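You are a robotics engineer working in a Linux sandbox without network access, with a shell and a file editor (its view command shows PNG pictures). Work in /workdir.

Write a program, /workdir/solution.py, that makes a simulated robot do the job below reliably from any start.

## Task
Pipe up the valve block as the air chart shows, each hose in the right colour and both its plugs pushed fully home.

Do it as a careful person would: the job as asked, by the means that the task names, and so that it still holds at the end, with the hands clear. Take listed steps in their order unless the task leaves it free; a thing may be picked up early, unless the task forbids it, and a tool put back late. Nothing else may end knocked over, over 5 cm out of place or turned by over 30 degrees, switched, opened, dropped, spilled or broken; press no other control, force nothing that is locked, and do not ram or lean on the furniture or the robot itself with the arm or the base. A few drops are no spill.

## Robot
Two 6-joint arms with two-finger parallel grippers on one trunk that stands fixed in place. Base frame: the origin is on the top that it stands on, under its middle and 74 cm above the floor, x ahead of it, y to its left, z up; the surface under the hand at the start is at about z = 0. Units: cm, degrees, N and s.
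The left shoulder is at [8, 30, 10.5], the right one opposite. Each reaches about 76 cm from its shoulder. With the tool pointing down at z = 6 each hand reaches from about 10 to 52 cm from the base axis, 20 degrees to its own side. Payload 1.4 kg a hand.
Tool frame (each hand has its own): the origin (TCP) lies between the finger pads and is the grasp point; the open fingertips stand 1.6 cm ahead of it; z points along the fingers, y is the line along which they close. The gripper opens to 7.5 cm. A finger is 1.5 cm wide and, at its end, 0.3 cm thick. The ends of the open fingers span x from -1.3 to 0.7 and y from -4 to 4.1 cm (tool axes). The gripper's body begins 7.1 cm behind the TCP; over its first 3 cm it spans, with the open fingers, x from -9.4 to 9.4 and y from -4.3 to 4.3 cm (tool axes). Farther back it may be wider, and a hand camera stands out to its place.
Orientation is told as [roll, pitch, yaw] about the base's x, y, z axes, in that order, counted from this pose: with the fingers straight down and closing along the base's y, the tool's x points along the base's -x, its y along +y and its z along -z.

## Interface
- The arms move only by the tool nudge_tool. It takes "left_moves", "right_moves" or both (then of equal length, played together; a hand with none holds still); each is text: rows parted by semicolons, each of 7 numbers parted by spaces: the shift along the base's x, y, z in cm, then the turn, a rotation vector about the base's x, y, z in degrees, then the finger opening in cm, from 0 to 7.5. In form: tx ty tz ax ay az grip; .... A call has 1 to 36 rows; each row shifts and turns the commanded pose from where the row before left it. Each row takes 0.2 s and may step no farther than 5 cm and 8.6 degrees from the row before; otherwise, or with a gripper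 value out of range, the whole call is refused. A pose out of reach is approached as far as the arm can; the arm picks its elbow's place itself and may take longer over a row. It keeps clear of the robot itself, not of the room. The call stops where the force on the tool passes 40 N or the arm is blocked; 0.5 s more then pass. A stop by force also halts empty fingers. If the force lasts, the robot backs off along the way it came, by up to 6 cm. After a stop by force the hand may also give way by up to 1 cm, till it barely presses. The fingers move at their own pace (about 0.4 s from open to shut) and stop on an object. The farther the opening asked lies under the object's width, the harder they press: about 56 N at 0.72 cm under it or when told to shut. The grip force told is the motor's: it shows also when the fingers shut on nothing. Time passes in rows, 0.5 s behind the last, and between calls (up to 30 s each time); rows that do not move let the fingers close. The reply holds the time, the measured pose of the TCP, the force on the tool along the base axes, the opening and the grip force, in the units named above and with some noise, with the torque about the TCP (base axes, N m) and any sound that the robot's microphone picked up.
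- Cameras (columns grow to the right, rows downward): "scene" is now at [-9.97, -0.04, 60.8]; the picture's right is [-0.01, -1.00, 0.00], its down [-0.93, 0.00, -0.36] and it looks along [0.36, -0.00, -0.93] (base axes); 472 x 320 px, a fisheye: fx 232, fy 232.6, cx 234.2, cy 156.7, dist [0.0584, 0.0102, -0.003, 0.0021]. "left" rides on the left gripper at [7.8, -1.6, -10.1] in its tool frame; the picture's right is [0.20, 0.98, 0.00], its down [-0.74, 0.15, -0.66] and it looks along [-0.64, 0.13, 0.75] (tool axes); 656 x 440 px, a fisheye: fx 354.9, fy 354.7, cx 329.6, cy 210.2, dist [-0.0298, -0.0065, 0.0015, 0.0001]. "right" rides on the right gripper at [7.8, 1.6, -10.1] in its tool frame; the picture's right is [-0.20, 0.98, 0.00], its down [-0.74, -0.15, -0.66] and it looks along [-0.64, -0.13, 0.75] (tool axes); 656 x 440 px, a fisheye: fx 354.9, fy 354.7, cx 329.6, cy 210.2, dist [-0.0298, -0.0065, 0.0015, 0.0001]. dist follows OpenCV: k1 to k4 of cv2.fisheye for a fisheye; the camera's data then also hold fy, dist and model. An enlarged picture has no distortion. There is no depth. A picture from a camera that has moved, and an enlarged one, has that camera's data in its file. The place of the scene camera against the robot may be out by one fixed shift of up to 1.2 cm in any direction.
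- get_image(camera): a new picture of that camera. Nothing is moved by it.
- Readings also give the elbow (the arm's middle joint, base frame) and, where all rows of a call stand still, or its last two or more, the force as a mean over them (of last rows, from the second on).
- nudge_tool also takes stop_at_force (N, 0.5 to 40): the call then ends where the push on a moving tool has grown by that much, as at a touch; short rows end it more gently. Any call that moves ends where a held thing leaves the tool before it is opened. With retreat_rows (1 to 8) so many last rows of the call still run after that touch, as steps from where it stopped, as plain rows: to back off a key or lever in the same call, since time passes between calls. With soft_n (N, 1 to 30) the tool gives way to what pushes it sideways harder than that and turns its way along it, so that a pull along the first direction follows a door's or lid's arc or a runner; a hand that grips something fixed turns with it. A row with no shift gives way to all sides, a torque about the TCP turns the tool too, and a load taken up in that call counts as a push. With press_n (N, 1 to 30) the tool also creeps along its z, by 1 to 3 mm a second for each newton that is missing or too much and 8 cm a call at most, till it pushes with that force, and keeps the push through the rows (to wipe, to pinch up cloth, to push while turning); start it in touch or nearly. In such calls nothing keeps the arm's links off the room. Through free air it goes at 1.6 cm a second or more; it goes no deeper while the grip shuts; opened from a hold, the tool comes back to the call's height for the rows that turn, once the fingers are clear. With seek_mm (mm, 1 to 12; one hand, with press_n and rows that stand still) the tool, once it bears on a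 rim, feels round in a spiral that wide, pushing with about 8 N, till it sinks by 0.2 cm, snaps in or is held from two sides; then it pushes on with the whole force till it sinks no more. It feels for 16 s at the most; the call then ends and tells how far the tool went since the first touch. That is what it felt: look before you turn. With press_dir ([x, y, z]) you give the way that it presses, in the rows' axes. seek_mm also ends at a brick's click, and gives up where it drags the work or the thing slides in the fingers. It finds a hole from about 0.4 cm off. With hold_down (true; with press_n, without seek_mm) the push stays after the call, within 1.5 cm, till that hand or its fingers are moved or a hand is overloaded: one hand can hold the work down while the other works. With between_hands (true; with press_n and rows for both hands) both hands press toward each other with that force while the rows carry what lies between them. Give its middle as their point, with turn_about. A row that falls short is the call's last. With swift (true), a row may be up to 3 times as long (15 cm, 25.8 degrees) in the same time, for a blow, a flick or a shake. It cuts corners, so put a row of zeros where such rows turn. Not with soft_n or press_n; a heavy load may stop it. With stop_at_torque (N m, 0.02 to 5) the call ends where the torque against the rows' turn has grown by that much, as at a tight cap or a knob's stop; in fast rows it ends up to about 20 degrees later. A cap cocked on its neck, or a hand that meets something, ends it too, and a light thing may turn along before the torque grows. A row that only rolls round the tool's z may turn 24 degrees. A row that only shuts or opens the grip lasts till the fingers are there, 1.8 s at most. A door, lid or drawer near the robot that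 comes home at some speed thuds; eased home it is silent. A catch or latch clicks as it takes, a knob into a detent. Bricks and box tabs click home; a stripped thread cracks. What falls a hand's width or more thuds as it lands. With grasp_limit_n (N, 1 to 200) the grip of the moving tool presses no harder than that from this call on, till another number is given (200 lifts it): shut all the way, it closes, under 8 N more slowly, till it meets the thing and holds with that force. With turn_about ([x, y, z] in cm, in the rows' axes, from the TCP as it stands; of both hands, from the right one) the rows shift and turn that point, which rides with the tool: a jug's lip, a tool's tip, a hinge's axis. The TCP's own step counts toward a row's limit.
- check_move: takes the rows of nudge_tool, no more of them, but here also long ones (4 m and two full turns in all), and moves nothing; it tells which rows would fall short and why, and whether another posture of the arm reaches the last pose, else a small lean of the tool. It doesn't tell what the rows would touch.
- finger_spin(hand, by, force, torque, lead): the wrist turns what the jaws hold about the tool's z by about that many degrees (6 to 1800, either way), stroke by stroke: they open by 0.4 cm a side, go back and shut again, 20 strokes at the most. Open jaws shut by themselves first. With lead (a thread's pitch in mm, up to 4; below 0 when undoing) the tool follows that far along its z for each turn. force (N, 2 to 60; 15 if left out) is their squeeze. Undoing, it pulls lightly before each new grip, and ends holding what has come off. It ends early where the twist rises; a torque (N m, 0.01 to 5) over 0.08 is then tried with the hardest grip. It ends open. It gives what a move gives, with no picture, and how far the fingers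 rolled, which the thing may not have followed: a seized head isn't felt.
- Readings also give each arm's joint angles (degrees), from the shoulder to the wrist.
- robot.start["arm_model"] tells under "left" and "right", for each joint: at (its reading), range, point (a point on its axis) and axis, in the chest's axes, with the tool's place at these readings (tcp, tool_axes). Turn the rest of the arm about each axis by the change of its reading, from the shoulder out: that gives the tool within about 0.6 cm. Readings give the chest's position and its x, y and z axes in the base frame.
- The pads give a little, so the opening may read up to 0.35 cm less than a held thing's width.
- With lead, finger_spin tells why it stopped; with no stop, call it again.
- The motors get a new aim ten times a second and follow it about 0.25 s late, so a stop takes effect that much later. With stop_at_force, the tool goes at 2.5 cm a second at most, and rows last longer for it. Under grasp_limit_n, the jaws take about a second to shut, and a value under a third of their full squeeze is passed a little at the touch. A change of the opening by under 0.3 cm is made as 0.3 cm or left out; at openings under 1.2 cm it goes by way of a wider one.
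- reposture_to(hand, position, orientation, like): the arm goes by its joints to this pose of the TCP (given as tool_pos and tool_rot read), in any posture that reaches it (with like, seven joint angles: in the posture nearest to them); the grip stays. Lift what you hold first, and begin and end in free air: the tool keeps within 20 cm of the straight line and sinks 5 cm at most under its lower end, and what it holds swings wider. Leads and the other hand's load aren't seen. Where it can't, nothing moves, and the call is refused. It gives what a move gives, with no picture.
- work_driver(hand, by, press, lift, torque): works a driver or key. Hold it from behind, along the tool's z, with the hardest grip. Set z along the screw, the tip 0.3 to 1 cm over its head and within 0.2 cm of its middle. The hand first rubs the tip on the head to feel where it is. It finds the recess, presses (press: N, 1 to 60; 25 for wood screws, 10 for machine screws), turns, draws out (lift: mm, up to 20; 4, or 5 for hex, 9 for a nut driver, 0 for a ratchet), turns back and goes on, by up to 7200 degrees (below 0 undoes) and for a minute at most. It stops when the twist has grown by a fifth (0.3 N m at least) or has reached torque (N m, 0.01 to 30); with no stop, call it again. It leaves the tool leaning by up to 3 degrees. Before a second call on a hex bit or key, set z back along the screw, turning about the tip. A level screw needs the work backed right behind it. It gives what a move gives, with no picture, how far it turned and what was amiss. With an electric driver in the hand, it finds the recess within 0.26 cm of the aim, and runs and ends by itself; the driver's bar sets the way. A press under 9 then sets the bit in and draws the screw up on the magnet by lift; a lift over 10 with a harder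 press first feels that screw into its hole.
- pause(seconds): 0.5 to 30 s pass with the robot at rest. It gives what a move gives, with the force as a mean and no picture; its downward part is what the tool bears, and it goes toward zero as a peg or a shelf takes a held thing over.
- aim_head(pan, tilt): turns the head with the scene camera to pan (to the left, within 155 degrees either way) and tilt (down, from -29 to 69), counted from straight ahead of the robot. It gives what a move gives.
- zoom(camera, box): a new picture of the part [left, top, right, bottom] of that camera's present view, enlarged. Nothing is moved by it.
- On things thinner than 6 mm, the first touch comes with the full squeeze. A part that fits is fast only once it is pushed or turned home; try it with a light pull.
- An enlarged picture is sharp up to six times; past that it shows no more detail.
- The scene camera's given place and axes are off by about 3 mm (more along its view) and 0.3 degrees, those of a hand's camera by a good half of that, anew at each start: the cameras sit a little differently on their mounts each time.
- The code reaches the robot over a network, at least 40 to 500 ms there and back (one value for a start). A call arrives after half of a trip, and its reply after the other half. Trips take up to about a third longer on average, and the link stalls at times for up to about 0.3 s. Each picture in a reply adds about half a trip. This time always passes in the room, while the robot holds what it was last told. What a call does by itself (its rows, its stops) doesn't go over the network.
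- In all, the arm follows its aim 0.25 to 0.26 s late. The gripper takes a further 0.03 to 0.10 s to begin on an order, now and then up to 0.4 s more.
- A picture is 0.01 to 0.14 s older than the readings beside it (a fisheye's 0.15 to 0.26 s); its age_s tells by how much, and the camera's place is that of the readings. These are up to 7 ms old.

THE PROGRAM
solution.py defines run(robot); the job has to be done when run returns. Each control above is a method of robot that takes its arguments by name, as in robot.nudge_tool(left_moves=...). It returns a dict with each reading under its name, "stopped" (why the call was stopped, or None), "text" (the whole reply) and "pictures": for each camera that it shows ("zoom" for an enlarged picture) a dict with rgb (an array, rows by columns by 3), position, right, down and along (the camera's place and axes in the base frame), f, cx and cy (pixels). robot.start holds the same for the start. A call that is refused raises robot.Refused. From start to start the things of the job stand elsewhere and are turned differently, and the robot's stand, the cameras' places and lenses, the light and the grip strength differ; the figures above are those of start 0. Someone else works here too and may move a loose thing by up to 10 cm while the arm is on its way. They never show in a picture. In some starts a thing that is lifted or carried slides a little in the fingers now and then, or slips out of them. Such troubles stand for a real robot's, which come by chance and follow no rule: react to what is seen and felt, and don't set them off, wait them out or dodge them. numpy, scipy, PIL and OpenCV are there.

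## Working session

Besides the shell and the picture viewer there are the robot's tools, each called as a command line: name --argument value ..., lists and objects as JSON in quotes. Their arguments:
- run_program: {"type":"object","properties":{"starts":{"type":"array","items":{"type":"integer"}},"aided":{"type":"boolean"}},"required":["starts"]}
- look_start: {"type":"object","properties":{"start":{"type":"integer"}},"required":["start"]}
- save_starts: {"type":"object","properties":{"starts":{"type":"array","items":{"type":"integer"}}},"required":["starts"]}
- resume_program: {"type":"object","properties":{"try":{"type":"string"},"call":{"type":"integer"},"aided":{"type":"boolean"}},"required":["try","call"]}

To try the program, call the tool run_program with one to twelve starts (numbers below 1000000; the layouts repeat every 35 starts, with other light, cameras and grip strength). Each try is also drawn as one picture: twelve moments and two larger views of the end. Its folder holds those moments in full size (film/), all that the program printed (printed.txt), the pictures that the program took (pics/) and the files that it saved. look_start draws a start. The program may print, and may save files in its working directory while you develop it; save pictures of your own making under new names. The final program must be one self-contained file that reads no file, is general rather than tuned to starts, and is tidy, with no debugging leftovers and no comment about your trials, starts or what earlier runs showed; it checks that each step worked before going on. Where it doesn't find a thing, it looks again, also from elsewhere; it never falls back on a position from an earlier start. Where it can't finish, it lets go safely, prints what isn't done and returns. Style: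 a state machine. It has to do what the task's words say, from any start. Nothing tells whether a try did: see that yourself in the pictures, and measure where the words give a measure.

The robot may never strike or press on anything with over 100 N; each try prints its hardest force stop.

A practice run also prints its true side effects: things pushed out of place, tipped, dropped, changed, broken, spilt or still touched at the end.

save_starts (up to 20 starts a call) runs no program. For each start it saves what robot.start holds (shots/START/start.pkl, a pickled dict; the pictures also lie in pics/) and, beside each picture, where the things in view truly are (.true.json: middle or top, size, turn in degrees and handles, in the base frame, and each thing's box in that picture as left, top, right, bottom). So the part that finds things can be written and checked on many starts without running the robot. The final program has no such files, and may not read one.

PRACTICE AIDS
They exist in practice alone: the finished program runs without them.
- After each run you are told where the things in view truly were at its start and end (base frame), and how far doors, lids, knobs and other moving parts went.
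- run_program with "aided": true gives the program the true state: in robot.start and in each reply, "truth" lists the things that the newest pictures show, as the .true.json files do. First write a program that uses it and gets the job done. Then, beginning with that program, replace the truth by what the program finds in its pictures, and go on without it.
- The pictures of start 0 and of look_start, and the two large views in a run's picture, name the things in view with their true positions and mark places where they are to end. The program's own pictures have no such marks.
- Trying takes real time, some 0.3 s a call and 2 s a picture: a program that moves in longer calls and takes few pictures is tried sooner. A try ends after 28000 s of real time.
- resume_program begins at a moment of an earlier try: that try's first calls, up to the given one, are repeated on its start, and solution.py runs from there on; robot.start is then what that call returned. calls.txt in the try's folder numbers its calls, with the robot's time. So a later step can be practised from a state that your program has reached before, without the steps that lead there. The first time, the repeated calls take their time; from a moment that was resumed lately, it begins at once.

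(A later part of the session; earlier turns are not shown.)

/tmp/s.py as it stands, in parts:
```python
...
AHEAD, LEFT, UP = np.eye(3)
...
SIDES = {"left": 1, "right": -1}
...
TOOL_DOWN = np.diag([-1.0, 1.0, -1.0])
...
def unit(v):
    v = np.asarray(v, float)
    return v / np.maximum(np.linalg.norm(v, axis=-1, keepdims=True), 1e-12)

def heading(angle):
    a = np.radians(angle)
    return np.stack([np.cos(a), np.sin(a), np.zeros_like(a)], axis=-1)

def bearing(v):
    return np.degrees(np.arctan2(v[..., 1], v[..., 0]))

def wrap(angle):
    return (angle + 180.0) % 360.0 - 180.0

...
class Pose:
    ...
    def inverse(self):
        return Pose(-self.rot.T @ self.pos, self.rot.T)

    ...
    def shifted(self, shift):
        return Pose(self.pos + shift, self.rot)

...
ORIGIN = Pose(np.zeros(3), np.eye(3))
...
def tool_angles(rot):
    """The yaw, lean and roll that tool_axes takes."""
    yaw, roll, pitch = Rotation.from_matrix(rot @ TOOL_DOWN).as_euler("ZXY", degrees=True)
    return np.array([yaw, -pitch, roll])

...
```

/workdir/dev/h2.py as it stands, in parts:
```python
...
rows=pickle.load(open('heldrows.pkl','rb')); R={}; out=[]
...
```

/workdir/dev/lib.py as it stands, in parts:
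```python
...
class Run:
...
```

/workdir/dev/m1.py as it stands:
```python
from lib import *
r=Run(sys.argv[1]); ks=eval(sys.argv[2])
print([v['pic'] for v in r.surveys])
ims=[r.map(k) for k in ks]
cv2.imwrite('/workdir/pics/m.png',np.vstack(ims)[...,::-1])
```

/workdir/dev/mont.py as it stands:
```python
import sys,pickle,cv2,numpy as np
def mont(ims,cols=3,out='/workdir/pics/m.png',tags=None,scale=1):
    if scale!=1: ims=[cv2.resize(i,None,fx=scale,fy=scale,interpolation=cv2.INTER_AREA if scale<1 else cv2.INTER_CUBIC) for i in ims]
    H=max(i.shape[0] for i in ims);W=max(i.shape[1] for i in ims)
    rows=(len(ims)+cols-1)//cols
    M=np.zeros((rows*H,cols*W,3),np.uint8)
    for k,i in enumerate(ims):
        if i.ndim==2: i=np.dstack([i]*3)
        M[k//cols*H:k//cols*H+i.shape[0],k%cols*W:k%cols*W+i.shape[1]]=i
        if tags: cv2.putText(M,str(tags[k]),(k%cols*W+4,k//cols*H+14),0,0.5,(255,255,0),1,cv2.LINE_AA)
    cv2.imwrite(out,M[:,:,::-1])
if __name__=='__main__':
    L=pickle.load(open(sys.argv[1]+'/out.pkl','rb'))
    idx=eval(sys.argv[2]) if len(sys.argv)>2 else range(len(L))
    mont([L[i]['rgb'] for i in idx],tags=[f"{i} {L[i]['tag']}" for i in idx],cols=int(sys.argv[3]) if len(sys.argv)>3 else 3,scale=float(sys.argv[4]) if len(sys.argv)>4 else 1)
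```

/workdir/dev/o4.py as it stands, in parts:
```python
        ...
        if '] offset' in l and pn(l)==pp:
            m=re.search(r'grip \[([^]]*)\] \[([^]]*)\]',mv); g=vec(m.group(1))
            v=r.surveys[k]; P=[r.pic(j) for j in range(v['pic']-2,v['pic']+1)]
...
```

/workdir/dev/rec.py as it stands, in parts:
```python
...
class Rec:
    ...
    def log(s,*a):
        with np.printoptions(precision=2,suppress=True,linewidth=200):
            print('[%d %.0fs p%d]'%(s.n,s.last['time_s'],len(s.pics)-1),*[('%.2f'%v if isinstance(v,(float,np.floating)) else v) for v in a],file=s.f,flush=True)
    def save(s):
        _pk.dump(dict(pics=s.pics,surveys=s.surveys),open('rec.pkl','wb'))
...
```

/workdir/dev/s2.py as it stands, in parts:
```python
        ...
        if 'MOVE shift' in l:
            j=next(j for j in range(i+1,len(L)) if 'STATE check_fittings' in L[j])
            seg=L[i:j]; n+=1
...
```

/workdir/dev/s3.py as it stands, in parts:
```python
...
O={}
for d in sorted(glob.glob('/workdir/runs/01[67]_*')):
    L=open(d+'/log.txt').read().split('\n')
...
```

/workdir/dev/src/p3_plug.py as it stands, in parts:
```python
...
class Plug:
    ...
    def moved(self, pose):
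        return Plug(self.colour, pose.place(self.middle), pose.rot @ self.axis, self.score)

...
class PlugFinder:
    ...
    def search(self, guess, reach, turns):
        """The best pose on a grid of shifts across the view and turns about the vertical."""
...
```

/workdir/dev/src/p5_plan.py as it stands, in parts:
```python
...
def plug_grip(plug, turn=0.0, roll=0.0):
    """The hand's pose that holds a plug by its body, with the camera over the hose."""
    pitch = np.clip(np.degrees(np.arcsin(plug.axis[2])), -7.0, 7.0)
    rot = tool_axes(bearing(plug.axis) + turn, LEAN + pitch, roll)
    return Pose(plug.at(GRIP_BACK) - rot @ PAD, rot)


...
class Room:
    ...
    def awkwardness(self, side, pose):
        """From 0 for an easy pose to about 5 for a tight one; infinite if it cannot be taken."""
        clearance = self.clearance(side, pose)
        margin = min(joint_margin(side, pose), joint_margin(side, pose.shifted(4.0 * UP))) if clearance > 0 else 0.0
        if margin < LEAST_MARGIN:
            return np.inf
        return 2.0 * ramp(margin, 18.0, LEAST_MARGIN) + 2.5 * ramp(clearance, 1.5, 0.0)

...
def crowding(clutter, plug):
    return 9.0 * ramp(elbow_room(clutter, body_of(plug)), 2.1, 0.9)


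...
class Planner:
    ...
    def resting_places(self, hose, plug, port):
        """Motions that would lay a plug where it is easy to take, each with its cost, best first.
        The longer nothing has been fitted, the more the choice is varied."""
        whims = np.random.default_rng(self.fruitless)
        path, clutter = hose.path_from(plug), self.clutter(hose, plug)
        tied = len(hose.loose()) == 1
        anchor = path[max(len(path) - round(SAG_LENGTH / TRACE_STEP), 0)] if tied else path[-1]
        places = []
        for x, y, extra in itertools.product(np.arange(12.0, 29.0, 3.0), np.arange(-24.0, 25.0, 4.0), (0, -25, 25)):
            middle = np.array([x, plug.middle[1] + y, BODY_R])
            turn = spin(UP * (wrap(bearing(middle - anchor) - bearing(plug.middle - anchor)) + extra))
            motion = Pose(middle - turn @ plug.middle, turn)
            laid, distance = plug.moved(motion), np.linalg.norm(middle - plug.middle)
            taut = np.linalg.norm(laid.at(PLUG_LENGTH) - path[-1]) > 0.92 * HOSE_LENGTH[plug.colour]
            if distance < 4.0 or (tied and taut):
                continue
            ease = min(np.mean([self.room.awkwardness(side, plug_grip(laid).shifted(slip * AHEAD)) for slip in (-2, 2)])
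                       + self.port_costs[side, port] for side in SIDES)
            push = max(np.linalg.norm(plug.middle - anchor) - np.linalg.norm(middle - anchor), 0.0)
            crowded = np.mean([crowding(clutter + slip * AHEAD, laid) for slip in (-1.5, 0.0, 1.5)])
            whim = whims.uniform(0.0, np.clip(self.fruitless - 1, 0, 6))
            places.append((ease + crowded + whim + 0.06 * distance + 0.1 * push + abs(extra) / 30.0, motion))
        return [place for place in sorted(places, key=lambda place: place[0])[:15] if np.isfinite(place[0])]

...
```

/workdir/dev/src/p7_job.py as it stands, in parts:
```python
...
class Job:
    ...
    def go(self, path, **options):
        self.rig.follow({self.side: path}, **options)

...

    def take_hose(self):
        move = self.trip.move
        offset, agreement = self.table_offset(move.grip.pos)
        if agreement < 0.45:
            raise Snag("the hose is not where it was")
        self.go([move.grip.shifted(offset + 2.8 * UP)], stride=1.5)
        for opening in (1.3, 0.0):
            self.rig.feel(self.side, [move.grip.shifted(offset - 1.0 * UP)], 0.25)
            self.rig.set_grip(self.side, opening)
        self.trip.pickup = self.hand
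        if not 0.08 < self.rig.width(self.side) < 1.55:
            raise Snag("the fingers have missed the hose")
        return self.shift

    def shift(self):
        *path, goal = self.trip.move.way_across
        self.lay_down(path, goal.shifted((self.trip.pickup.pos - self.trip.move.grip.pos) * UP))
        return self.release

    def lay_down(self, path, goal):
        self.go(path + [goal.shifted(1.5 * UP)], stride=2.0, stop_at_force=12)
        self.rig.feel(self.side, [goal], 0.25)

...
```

View /workdir/pics/m.png

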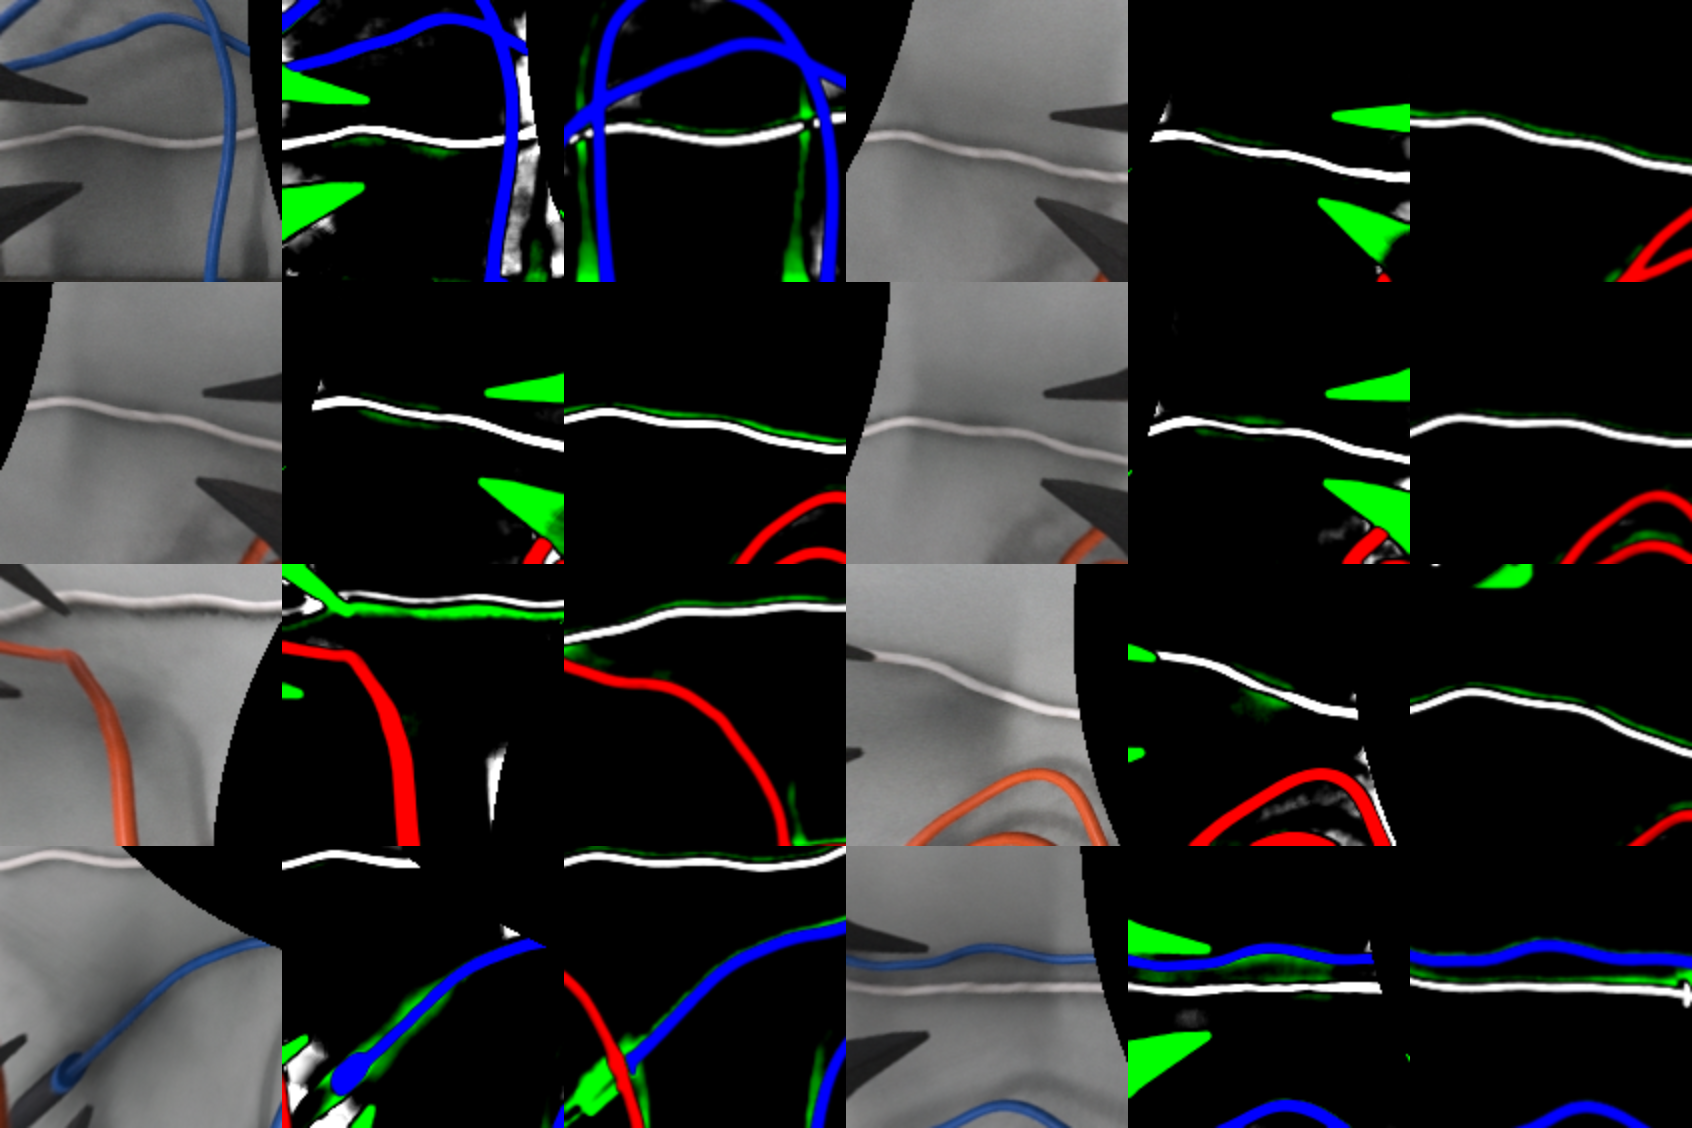

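```bash
cd /workdir/dev; for d in ../runs/01[67]_*; do echo -n "$(basename $d) "; grep -o "MOVE [a-z]* [0-9.]* [a-z]* [a-z]*\|SNAG" $d/log.txt | awk '{ if($1=="SNAG") printf "! "; else printf "%s%s%s ", toupper(substr($2,1,1)), substr($4,1,1), substr($5,1,1)}'; echo; done; grep -h "MOVE" ../runs/017_start{14,38,46}/log.txt | cut -c1-200
```

```text
016_start1 Flb Slb Flb Flb Slb Flb Fro Sro Fro Fro Slo Slo ! Fro Frw Frw 
016_start10 Flb Flb Flb Flb Fro Flo Fro Slo Fro Slw Flw Frw 
016_start11 Flb Flb Fro Fro Fro Sro Sro Sro Sro Sro Sro Sro Frw Frw Sro ! Sro Fro Flb Slb Flb 
016_start12 Fro Fro Fro Fro Frw Slw Slw Frw Flb ! Flb ! Flb ! Flb Slb Flb ! Flb ! Slb Flb ! Flb ! Flb ! Slb Flb ! Flb ! Flb ! Flb ! Slb Flb ! Flb ! Flb ! Slb Flb ! Flb ! Flb ! Slb Slb Flb ! Flb ! Slb Flb ! Slb Flb ! Flb ! Flb ! Slb Flb ! Flb ! Slb Flb ! Flb ! Flb ! Slb Flb ! Flb ! Flb Flb ! Flb Slb Flb 
016_start13 Fro Flo Frw Frw Slb Flb Slb Flb Srb Flb Slb Slb Flb Fro Sro ! Slo Slo Fro 
016_start3 Flb Flb Fro Fro Fro Sro Sro Fro Flb Slb Slb Flb Slw ! Slw Flw Slw Slw Frw 
016_start4 Fro Slo Slo Slo Fro Flb Flb Fro Fro Flb Slb Flb Frw Frw 
016_start5 Fro Fro Frw Frw Flb Flb Flb Flb Fro Sro Sro Fro 
016_start6 Fro Fro Fro Sro Fro Flb Flb Frw Slw Slw Slw Slw Frw Flb Srb ! Slb Flb 
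016_start7 Flb Flb Fro Fro Fro Fro Flb Slb Flb Flw Srw Srw Frw 
016_start8 Flb Flb Fro Flo Flw Slw Frw Flo Fro Slb Slb Flb Slb Flb 
016_start9 Flb Flb Flb Slb Slb Flb Fro Sro Fro Fro Sro Fro Flw Srw Frw 
017_start0 Fro Fro Flb Flb Fro Slo Fro Flw ! Flb Flb Slw ! Slw Slw Flw Frw 
017_start14 Flb Flb Fro Fro Flb Flb Flw ! Fro Flo Slw Slw ! Slw Flw Slw Srw Frw 
017_start15 Flb Flb Flb Flb Flw Srw Frw Fro Slo Fro Fro Sro Sro Fro 
017_start16 Fro Fro Flb Slb Flb Flb Slb Slb Slb Flb Frw Frw Fro Sro Fro 
017_start17 Fro Sro Fro ! Slo Sro Fro Fro Fro Flb Flb Flb Slb Flb Slw Frw Slw Slw Srw Frw 
017_start18 Flb Flb Fro Fro Fro Sro Sro Sro Fro Slw ! Flb ! Frw Slw Srw Frw Slb Flb Slb Flb ! Slb Slb Flb ! Flb ! Srb Slb Flb ! Flb 
017_start19 Flb Flb Flb Flb Fro Sro Fro Fro Sro ! Slo Fro Frw Slw Slw Frw 
017_start2 Fro Fro Fro Slo Fro Flb Flb Flb Flb Slw Flw Slw Slw Frw 
017_start38 Flb Flb Fro Fro Fro Sro Sro Fro Flb Flb Slw Slw Flw Slw Slw ! Slw Srw Srw Frw 
017_start41 Fro Sro Fro Flb Flb Fro Sro Fro Frw Slw Slw Srw Frw Flb Slb Flb 
017_start46 Flb Flb Fro Fro Fro Sro Sro Sro Sro Sro Sro Slo Plo Slo Slo Slo Sro Fro Frw Frw Flb Slb Flb ! Flb 
017_start47 Fro Sro ! Plo Sro ! Sro Slo ! Slo Fro Fro Fro Frw Frw Flb Flb 
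[14 11s p10] MOVE fit 0.18 left blue [23.14 40.73  0.7 ] 75.00 port 1 (0, 0) grip [22.68 39.01  1.57] [75. 38.  0.] goal [29.54 27.54  5.37]
[68 110s p34] MOVE fit 0.08 left blue [12.06  3.67  0.7 ] -105.00 port 2 (0, 0) grip [12.52  5.39  1.57] [-105.   38.    0.] goal [29.5  17.54  5.37]
[114 204s p54] MOVE fit 0.08 right orange [28.    2.35  0.7 ] 90.00 port 6 (0, 0) grip [28.    0.57  1.57] [90. 38.  0.] goal [29.44  1.54  5.37]
[172 305s p79] MOVE fit 5.27 right orange [ 25.67 -28.55   0.7 ] -82.50 port 7 (15, 0) grip [ 25.27 -26.83   1.57] [-67.5  38.    0. ] goal [29.4  -8.46  5.37]
[225 407s p102] MOVE fit 0.39 left blue [14.26 46.93  0.7 ] 105.00 port 0 (0, 0) grip [14.72 45.21  1.57] [105.  38.   0.] goal [29.57 34.54  5.37]
[268 491s p121] MOVE fit 0.04 left blue [27.67  8.52  0.7 ] -60.00 port 3 (0, 0) grip [26.79 10.06  1.57] [-60.  38.  -0.] goal [29.49 13.54  5.37]
[319 583s p143] MOVE fit 0.00 left white [27.27 38.55  0.7 ] 82.50 port 4 (0, 0) grip [27.04 36.78  1.57] [82.5 38.   0. ] goal [29.47  9.54  5.37]
[336 619s p153] MOVE fit 0.04 right orange [15.79  9.91  0.7 ] 112.50 port 5 (0, 0) grip [16.47  8.27  1.57] [112.5  38.    0. ] goal [29.45  5.54  5.37]
[382 709s p172] MOVE fit 4.26 left orange [ 20.53 -23.95   0.7 ] -97.50 port 8 (0, 0) grip [ 20.76 -22.18   1.57] [-97.5  38.    0. ] goal [ 29.38 -13.46   5.37]
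[433 809s p193] MOVE shift 4.00 left white [26.06 39.13  0.7 ] 105.00 port None (0.0, 0.0) grip [29.15 23.42  1.18] [-94.5   8.    0. ] goal [23.61 32.14  2.08]
[450 859s p200] MOVE shift 9.73 left white [35.21 46.51  0.7 ] 67.50 port None (0.0, 0.0) grip [26.49 24.83  1.18] [-75.   8.   0.] goal [22.5  27.58  2.08]
[468 914s p207] MOVE shift 9.30 left white [35.67 46.08  0.7 ] 60.00 port None (0.0, 0.0) grip [30.36 37.2   1.13] [60. 25.  0.] goal [23.56 44.31  2.03]
[484 957s p214] MOVE fit 1.00 left white [26.21 53.51  0.7 ] 67.50 port 4 (0, 0) grip [25.53 51.87  1.57] [67.5 38.   0. ] goal [29.47  9.54  5.37]
[530 1054s p233] MOVE shift 4.50 left white [32.93 -8.61  0.6 ] -14.23 port None (0.0, 0.0) grip [18.25  0.1   1.18] [-73.73   8.     0.  ] goal [15.82 -3.71  2.18]
[547 1103s p240] MOVE shift 1.16 right white [ 18.54 -22.73   0.7 ] -75.00 port None (0.0, 0.0) grip [ 17.22 -18.09   1.18] [107.77   8.     0.  ] goal [ 24.53 -22.58   2.08]
[564 1154s p247] MOVE fit 1.33 right white [ 26.34 -27.73   0.7 ] -75.00 port 9 (15, 0) grip [ 25.72 -26.08   1.57] [-60.  38.   0.] goal [ 29.33 -23.96   5.37]
[14 11s p10] MOVE fit 0.97 left blue [32.27  7.25  0.7 ] -82.50 port 3 (0, 14) grip [31.83  8.99  1.54] [-82.5  38.   14. ] goal [29.23  3.52  5.37]
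[62 102s p30] MOVE fit 0.25 left blue [24.94 33.53  0.7 ] 75.00 port 0 (0, 0) grip [24.48 31.81  1.57] [75. 38.  0.] goal [29.06 24.52  5.37]
[115 196s p53] MOVE fit 1.71 right orange [31.33 -9.45  0.7 ] 97.50 port 5 (0, -14) grip [ 31.35 -11.24   1.54] [ 97.5  38.  -14. ] goal [29.3  -4.48  5.37]
[160 280s p72] MOVE fit 0.23 right orange [ 26.34 -33.73   0.7 ] -75.00 port 8 (0, 0) grip [ 25.88 -32.01   1.57] [-75.  38.   0.] goal [ 29.45 -23.48   5.37]
[206 367s p92] MOVE fit 0.08 right orange [10.46  4.93  0.7 ] 105.00 port 6 (0, 0) grip [10.92  3.21  1.57] [105.  38.   0.] goal [29.33 -8.48  5.37]
[260 470s p115] MOVE shift 4.30 right orange [ 13.06 -34.53   0.7 ] -105.00 port None (0.0, 0.0) grip [ 19.85 -19.28   1.18] [67.96  8.    0.  ] goal [ 23.03 -21.86   2.08]
[277 518s p122] MOVE shift 3.22 right orange [ 17.26 -36.73   0.7 ] -105.00 port None (0.0, 0.0) grip [ 20.11 -24.14   1.18] [66.46  8.    0.  ] goal [ 23.14 -23.85   2.08]
[294 564s p129] MOVE fit 0.18 right orange [ 22.8  -38.35   0.7 ] -90.00 port 7 (0, 0) grip [ 22.8  -36.57   1.57] [-90.  38.   0.] goal [ 29.41 -18.48   5.37]
[347 662s p152] MOVE fit 1.18 left blue [23.54 28.73  0.7 ] 75.00 port 1 (-15, 0) grip [22.92 27.08  1.57] [60. 38.  0.] goal [29.12 17.52  5.37]
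[398 756s p174] MOVE fit 0.08 left blue [14.73 -8.35  0.7 ] -97.50 port 2 (0, 0) grip [14.96 -6.58  1.57] [-97.5  38.    0. ] goal [29.2   7.52  5.37]
[446 849s p194] MOVE shift 3.34 left white [18.27 33.95  0.7 ] 82.50 port None (0.0, 0.0) grip [16.87 19.19  1.18] [-97.5   8.    0. ] goal [20.83 19.46  2.08]
[463 896s p201] MOVE shift 2.48 left white [18.06 37.13  0.7 ] 105.00 port None (0.0, 0.0) grip [20.6  26.16  1.18] [-75.   8.   0.] goal [22.92 30.03  2.08]
[480 942s p208] MOVE fit 0.00 left white [19.06 42.13  0.7 ] 105.00 port 4 (0, 0) grip [19.52 40.41  1.57] [105.  38.   0.] goal [29.26 -0.48  5.37]
[535 1052s p231] MOVE shift 4.52 left white [ 15.41 -30.11   0.7 ] -67.50 port None (0.0, 0.0) grip [ 11.23 -12.63   1.13] [-104.54   25.      0.  ] goal [ 14.9  -14.61   2.03]
[552 1100s p238] MOVE shift 3.87 left white [ 16.01 -31.11   0.7 ] -67.50 port None (0.0, 0.0) grip [ 12.25 -15.69   1.13] [-95.54  25.     0.  ] goal [ 16.31 -17.23   2.03]
[565 1136s p245] MOVE shift 4.97 left white [ 16.01 -31.11   0.7 ] -67.50 port None (0.0, 0.0) grip [ 12.78 -12.14   1.13] [-106.04   25.      0.  ] goal [ 17.18 -14.57   2.03]
[582 1185s p252] MOVE shift 5.85 right white [ 14.67 -32.55   0.7 ] -82.50 port None (0.0, 0.0) grip [ 13.5  -12.53   1.18] [66.46  8.    0.  ] goal [ 18.16 -14.55   2.08]
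[599 1232s p259] MOVE shift 5.19 right white [ 15.93 -36.75   0.7 ] -97.50 port None (0.0, 0.0) grip [ 16.4  -18.94   1.18] [85.96  8.    0.  ] goal [ 21.64 -19.75   2.08]
[616 1280s p266] MOVE fit 0.34 right white [ 24.27 -40.55   0.7 ] -82.50 port 9 (0, 0) grip [ 24.04 -38.78   1.57] [-82.5  38.    0. ] goal [ 29.53 -33.98   5.37]
[14 10s p10] MOVE fit 0.08 left blue [28.93  8.85  0.7 ] -97.50 port 2 (0, 0) grip [29.16 10.62  1.57] [-97.5  38.    0. ] goal [30.04  8.15  5.37]
[61 90s p30] MOVE fit 0.18 left blue [26.74 37.53  0.7 ] 75.00 port 1 (0, 0) grip [26.28 35.81  1.57] [75. 38.  0.] goal [30.05 18.15  5.37]
[107 169s p50] MOVE fit 0.97 right orange [31.4   0.35  0.7 ] 90.00 port 5 (0, -14) grip [31.19 -1.43  1.54] [ 90.  38. -14.] goal [30.03 -3.85  5.37]
[151 244s p68] MOVE fit 0.23 right orange [ 29.47 -31.28   0.7 ] -60.00 port 8 (0, 0) grip [ 28.59 -29.74   1.57] [-60.  38.  -0.] goal [ 30.01 -22.85   5.37]
[195 319s p87] MOVE fit 0.08 right orange [22.21  5.71  0.7 ] 67.50 port 6 (0, 0) grip [21.53  4.07  1.57] [67.5 38.   0. ] goal [30.02 -7.85  5.37]
[242 401s p106] MOVE shift 7.64 right orange [ 12.86 -32.33   0.7 ] -105.00 port None (0.0, 0.0) grip [ 21.02 -14.37   1.18] [50.94  8.    0.  ] goal [ 23.35 -16.94   2.08]
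[259 444s p113] MOVE shift 5.60 right orange [ 16.46 -32.93   0.7 ] -105.00 port None (0.0, 0.0) grip [ 21.56 -13.4    1.18] [62.94  8.    0.  ] goal [ 22.57 -16.79   2.08]
[276 486s p120] MOVE shift 3.87 right orange [ 18.06 -32.93   0.7 ] -105.00 port None (0.0, 0.0) grip [ 21.46 -18.87   1.18] [71.94  8.    0.  ] goal [ 24.98 -18.61   2.08]
[293 529s p127] MOVE shift 5.29 right orange [ 16.06 -29.93   0.7 ] -105.00 port None (0.0, 0.0) grip [ 21.01 -10.62   1.18] [73.45  8.    0.  ] goal [ 22.23 -18.07   2.08]
[310 575s p134] MOVE shift 4.87 right orange [ 18.39 -32.71   0.7 ] -112.50 port None (0.0, 0.0) grip [ 21.44 -21.44   1.18] [71.94  8.    0.  ] goal [ 21.03 -22.68   2.08]
[327 619s p141] MOVE shift 4.43 right orange [ 18.86 -33.73   0.7 ] -105.00 port None (0.0, 0.0) grip [ 21.69 -18.66   1.18] [73.43  8.    0.  ] goal [ 24.92 -22.54   2.08]
[344 662s p148] MOVE shift 5.56 left orange [ 20.53 -33.15   0.7 ] -97.50 port None (0.0, 0.0) grip [ 21.81 -16.36   1.13] [-97.57  25.     0.  ] goal [ 23.75 -16.63   2.03]
[361 707s p155] MOVE push 0.00 left orange [36.86 -7.86  4.5 ] -0.06 port 6 (0.0, 0.0) grip [35.08 -7.86  5.37] [-0.06 38.    0.  ] goal None
[395 766s p169] MOVE shift 4.99 left orange [ 19.93 -30.55   0.7 ] -97.50 port None (0.0, 0.0) grip [ 21.48 -10.24   1.13] [-102.06   25.      0.  ] goal [ 22.82 -14.61   2.03]
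[412 811s p176] MOVE shift 5.18 left orange [ 20.6  -31.75   0.7 ] -90.00 port None (0.0, 0.0) grip [ 21.71 -13.81   1.13] [-94.56  25.     0.  ] goal [ 23.28 -14.16   2.03]
[429 854s p183] MOVE shift 5.90 left orange [ 19.8  -30.15   0.7 ] -90.00 port None (0.0, 0.0) grip [21.75 -8.85  1.13] [-112.55   25.      0.  ] goal [22.35 -9.27  2.03]
[446 897s p190] MOVE shift 2.85 right orange [ 16.73 -27.95   0.7 ] -97.50 port None (0.0, 0.0) grip [ 17.15 -19.85   1.18] [88.44  8.    0.  ] goal [ 23.99 -24.41   2.08]
[463 944s p197] MOVE fit 0.18 right orange [ 26.54 -31.33   0.7 ] -75.00 port 7 (0, 0) grip [ 26.08 -29.61   1.57] [-75.  38.   0.] goal [ 30.01 -17.85   5.37]
[511 1023s p218] MOVE fit 0.34 right white [ 22.6  -36.35   0.7 ] -90.00 port 9 (0, 0) grip [ 22.6  -34.57   1.57] [-90.  38.   0.] goal [ 29.99 -33.35   5.37]
[555 1093s p238] MOVE fit 0.00 right white [16.13  5.15  0.7 ] 97.50 port 4 (0, 0) grip [16.36  3.38  1.57] [97.5 38.   0. ] goal [30.03  0.15  5.37]
[600 1171s p257] MOVE fit 0.04 left blue [11.26 -1.73  0.7 ] -105.00 port 3 (0, 0) grip [11.72 -0.01  1.57] [-105.   38.    0.] goal [30.04  4.15  5.37]
[687 1292s p295] MOVE shift 3.67 left blue [13.66 29.73  0.7 ] 105.00 port None (0.0, 0.0) grip [18.9  16.31  1.18] [-66.06   8.     0.  ] goal [22.81 19.37  2.08]
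[704 1334s p302] MOVE fit 1.25 left blue [21.   33.15  0.7 ] 90.00 port 0 (-15, 0) grip [20.82 31.4   1.57] [75. 38.  0.] goal [30.06 25.15  5.37]
[792 1472s p335] MOVE fit 7.38 left blue [20.8  32.95  0.7 ] 90.00 port 0 (-15, 0) grip [20.62 31.2   1.57] [75. 38.  0.] goal [30.06 25.15  5.37]
```

```bash
cd /workdir/dev; python - <<'EOF'
def sub(p,old,new):
    p='src/'+p; s=open(p).read(); assert s.count(old)==1,(p,old,s.count(old)); open(p,'w').write(s.replace(old,new))
sub('p5_plan.py','''            ease = min(np.mean([self.room.awkwardness(side, plug_grip(laid).shifted(slip * AHEAD)) for slip in (-2, 2)])
                       + self.port_costs[side, port] for side in SIDES)
            push = max(np.linalg.norm(plug.middle - anchor) - np.linalg.norm(middle - anchor), 0.0)
            crowded = np.mean([crowding(clutter + slip * AHEAD, laid) for slip in (-1.5, 0.0, 1.5)])
''','''            sprung = Plug(plug.colour, middle + 0.35 * (plug.middle - middle), unit(2 * laid.axis + plug.axis))
            outcomes = [sprung] + [laid.moved(ORIGIN.shifted(slip * AHEAD)) for slip in (-1.5, 1.5)]
            ease = min(np.minimum([self.room.awkwardness(side, plug_grip(each)) for each in outcomes],
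                                  (8.0, np.inf, np.inf)).mean() + self.port_costs[side, port] for side in SIDES)
            push = max(np.linalg.norm(plug.middle - anchor) - np.linalg.norm(middle - anchor), 0.0)
            crowded = np.mean([crowding(clutter, each) for each in [laid] + outcomes])
''')
sub('p5_plan.py','''        The longer nothing has been fitted, the more the choice is varied."""''','''        A hose springs back part of the way. The longer nothing is fitted, the more the choice varies."""''')
sub('p7_job.py','''        self.go([move.grip.shifted(offset + 2.8 * UP)], stride=1.5)
''','''        along = heading(tool_angles(move.grip.rot)[0])
        offset -= 0.5 * (offset @ along) * along
        self.go([move.grip.shifted(offset + 2.8 * UP)], stride=1.5)
''')
sub('p7_job.py','''        *path, goal = self.trip.move.way_across
        self.lay_down(path, goal.shifted((self.trip.pickup.pos - self.trip.move.grip.pos) * UP))
''','''        *path, goal = self.trip.move.way_across
        self.lay_down(path, goal.shifted(self.trip.pickup.pos - self.trip.move.grip.pos))
''')
sub('p7_job.py','''    def take_hose(self):
''','''    def take_hose(self):
        """Straddles the hose and closes in two steps, each with the fingertips on the table."""
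''')
EOF
time python replay.py '017_start4[67]' | cut -c1-200 | awk 'NR<42'
```

```text
start46  0 n0 fit 0.1 left blue (29,9) 2 (0, 0) 0.1s   
start46  1 n1 fit 0.2 left blue (27,38) 1 (0, 0) 0.1s   
start46  2 n2 fit 1.0 right orange (31,0) 5 (0, -14) 0.1s   
start46  3 n3 fit 0.2 right orange (29,-31) 8 (0, 0) 0.1s   
start46  4 n4 fit 0.1 right orange (22,6) 6 (0, 0) 0.1s   
start46  5 n5 shift 8.3 right orange (13,-32) None (array([ 21.02, -14.37]), array([ 23.35, -16.94])) 0.6s   
start46  6 n5 shift 5.8 right orange (16,-33) None (array([ 21.56, -13.4 ]), array([ 23.29, -17.09])) 0.6s   
start46  7 n5 shift 3.7 right orange (18,-33) None (array([ 21.46, -18.87]), array([ 25.24, -22.57])) 0.6s   
start46  8 n5 shift 5.4 right orange (16,-30) None (array([ 21.01, -10.62]), array([ 23.3 , -18.34])) 0.7s   
start46  9 n5 shift 4.0 right orange (18,-33) None (array([ 21.44, -21.44]), array([ 21.21, -26.57])) 0.6s   
start46 10 n5 shift 3.9 right orange (19,-34) None (array([ 21.69, -18.66]), array([ 24.92, -22.54])) 0.6s   
start46 11 n5 shift 4.1 right orange (21,-33) None (array([ 21.77, -16.69]), array([ 24.08, -20.9 ])) 0.5s   
start46 12 n5 shift 5.3 left orange (20,-31) None (array([ 21.34, -10.11]), array([ 22.65, -14.52])) 0.6s   
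start46 13 n5 shift 5.3 left orange (20,-31) None (array([ 21.48, -10.24]), array([ 22.82, -14.61])) 0.6s   
start46 14 n5 shift 5.3 left orange (21,-32) None (array([ 21.71, -13.81]), array([ 23.28, -14.16])) 0.6s   
start46 15 n5 shift 5.6 left orange (20,-30) None (array([21.75, -8.85]), array([22.35, -9.27])) 0.6s   
start46 16 n5 shift 4.2 right orange (17,-28) None (array([ 17.15, -19.85]), array([ 23.99, -24.41])) 0.9s   
start46 17 n5 fit 0.2 right orange (27,-31) 7 (0, 0) 0.1s   
start46 18 n6 fit 0.3 right white (23,-36) 9 (0, 0) 0.1s   
start46 19 n7 fit 0.0 right white (16,5) 4 (0, 0) 0.1s   
start46 20 n8 fit 0.0 left blue (11,-2) 3 (0, 0) 0.0s   
start46 21 n9 shift 4.2 left blue (14,30) None (array([18.9 , 16.31]), array([24.11, 19.62])) 0.8s   
start46 22 n9 fit 1.2 left blue (21,33) 0 (-15, 0) 0.0s   
start46 23 n9 fit 1.9 left blue (21,33) 0 (-15, 0) 0.0s   
start47  0 n0 fit 1.0 right orange (30,-4) 5 (0, -14) 0.2s   
start47  1 n1 shift 5.0 right orange (16,-36) None (array([ 21.34, -17.49]), array([ 23.32, -17.1 ])) 0.6s   
start47  2 n1 shift 4.6 right orange (17,-36) None (array([ 21.62, -18.5 ]), array([ 23.75, -18.26])) 0.6s   
start47  3 n1 shift 4.4 right orange (17,-36) None (array([ 21.68, -19.08]), array([ 23.37, -18.54])) 0.5s   
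start47  4 n1 shift 5.2 right orange (17,-34) None (array([ 21.06, -14.11]), array([ 22.77, -18.12])) 0.6s   
start47  5 n1 shift 4.6 right orange (15,-35) None (array([ 22.05, -18.05]), array([ 25.  , -20.88])) 0.5s   
start47  6 n1 shift 4.6 right orange (15,-35) None (array([ 22.05, -18.05]), array([ 25.  , -20.88])) 0.5s   
start47  7 n1 fit 0.2 right orange (26,-34) 7 (0, 0) 0.1s   
start47  8 n2 fit 3.1 right orange (34,-43) 8 (15, 14) 0.1s   
start47  9 n3 fit 4.5 right orange (26,3) 5 (0, 0) 0.1s   
start47 10 n4 fit 0.0 right white (15,20) 4 (0, 0) 0.1s   
start47 11 n5 fit 0.3 right white (26,-35) 9 (0, 0) 0.1s   
start47 12 n6 fit 2.0 left blue (33,5) 3 (15, 14) 0.1s   
start47 13 n7 fit 4.7 left blue (20,32) 0 (0, 14) 0.1s   
start47 14 n8 shift 10.9 left blue (36,43) None (array([33.42, 15.37]), array([28.72, 20.36])) 0.5s   
start47 15 n8 shift 11.0 left blue (36,43) None (array([34.24, 20.05]), array([27.8 , 25.02])) 0.6s   
start47 16 n8 shift 10.8 left blue (36,43) None (array([34.12, 20.04]), array([27.69, 24.96])) 0.6s   
real	2m44.447s
user	3m44.550s
sys	0m1.933s
```

```bash
cd /workdir/dev; cat > s4.py <<'EOF'
from lib import *
import re
vec=lambda s:np.array([float(x) for x in s.replace(',',' ').split()]); rows=[]
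for d in sorted(glob.glob('/workdir/runs/01[67]_*')):
    name=d[14:]; L=open(d+'/log.txt').read().split('\n'); pn=lambda l:int(l.split()[2][1:-1]); r=Run(name)
    for i,l in enumerate(L):
        if 'MOVE shift' not in l: continue
        j=next(j for j in range(i+1,len(L)) if 'STATE check_fittings' in L[j]); seg=L[i:j]
        if any('SNAG' in x for x in seg): continue
        k=next(k for k,v in enumerate(r.surveys) if v['pic']==pn(l))
        def pose_before(tag):
            a=next(a for a,x in enumerate(seg) if 'STATE '+tag in x); m=re.search(r'n \d+ \[([^]]*)\] \[([^]]*)\]',seg[a-1])
            return Pose(vec(m.group(1)),Rotation.from_euler('xyz',vec(m.group(2)),degrees=True).as_matrix()@TOOL_DOWN)
        A,B=pose_before('shift'),pose_before('release'); mid=vec(re.search(r'\[([^]]*)\]',l.split('MOVE')[1]).group(1)); colour=l.split()[7]
        h=min(r.surveys[k]['hoses'],key=lambda h:min(np.linalg.norm(p[1]-mid) for p in h['plugs'])); p=min(h['plugs'],key=lambda p:np.linalg.norm(p[1]-mid))
        if not p[3]: continue
        P=Plug(*p); rigid=P.moved(B@A.inverse())
        cands=[Plug(*q) for hh in r.surveys[k+1]['hoses'] for q in hh['plugs'] if q[0]==colour and q[4] is None and q[3]]
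        if not cands: continue
        Q=min(cands,key=lambda q:np.linalg.norm(q.middle-(P.middle+rigid.middle)/2))
        s=np.linalg.norm((P.middle-A.pos)[:2]); u=unit((rigid.middle-B.pos)*[1,1,0]); v=np.cross(UP,u)
        rows.append([s,(rigid.middle-P.middle)@u,(rigid.middle-P.middle)@v,(Q.middle-P.middle)@u,(Q.middle-P.middle)@v,wrap(bearing(rigid.axis)-bearing(P.axis)),wrap(bearing(Q.axis)-bearing(P.axis)),colour=='white'])
R=np.array(rows); np.save('shiftrows.npy',R)
for lo,hi in((0,7),(7,11),(11,15),(15,19),(19,30)):
    S=R[(R[:,0]>lo)&(R[:,0]<=hi)]
    f=lambda a,b:'gain %.2f res %.1f (rms %.1f)'%((a@b)/(a@a),np.std(b-a*(a@b)/(a@a)),np.sqrt(np.mean(a*a)))
    print(lo,hi,len(S),'along',f(S[:,1],S[:,3]),'| across',f(S[:,2],S[:,4]),'| turn',f(S[:,5],S[:,6]), 'mean along diff %.1f'%np.mean(S[:,3]-S[:,1]))
EOF
python s4.py; python m1.py 017_start46 "[5,6,7,8]"
```

```text
0 7 28 along gain 0.99 res 1.8 (rms 5.4) | across gain 0.87 res 2.7 (rms 6.1) | turn gain 1.08 res 15.3 (rms 19.5) mean along diff 0.3
7 11 21 along gain 0.88 res 3.0 (rms 3.8) | across gain 0.96 res 3.2 (rms 10.6) | turn gain 1.08 res 14.7 (rms 31.7) mean along diff 0.6
11 15 26 along gain 0.75 res 1.5 (rms 3.4) | across gain 0.57 res 3.0 (rms 7.7) | turn gain 0.48 res 17.4 (rms 18.8) mean along diff -0.8
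15 19 39 along gain 0.43 res 2.1 (rms 6.1) | across gain 0.12 res 3.0 (rms 8.5) | turn gain -0.04 res 13.4 (rms 20.8) mean along diff -3.1
19 30 23 along gain 0.66 res 2.3 (rms 7.2) | across gain 0.24 res 1.9 (rms 8.5) | turn gain 0.07 res 15.3 (rms 19.8) mean along diff -2.4
[10, 30, 50, 68, 87, 106, 113, 120, 127, 134, 141, 148, 155, 169, 176, 183, 190, 197, 218, 238, 257, 295, 302, 335]
```

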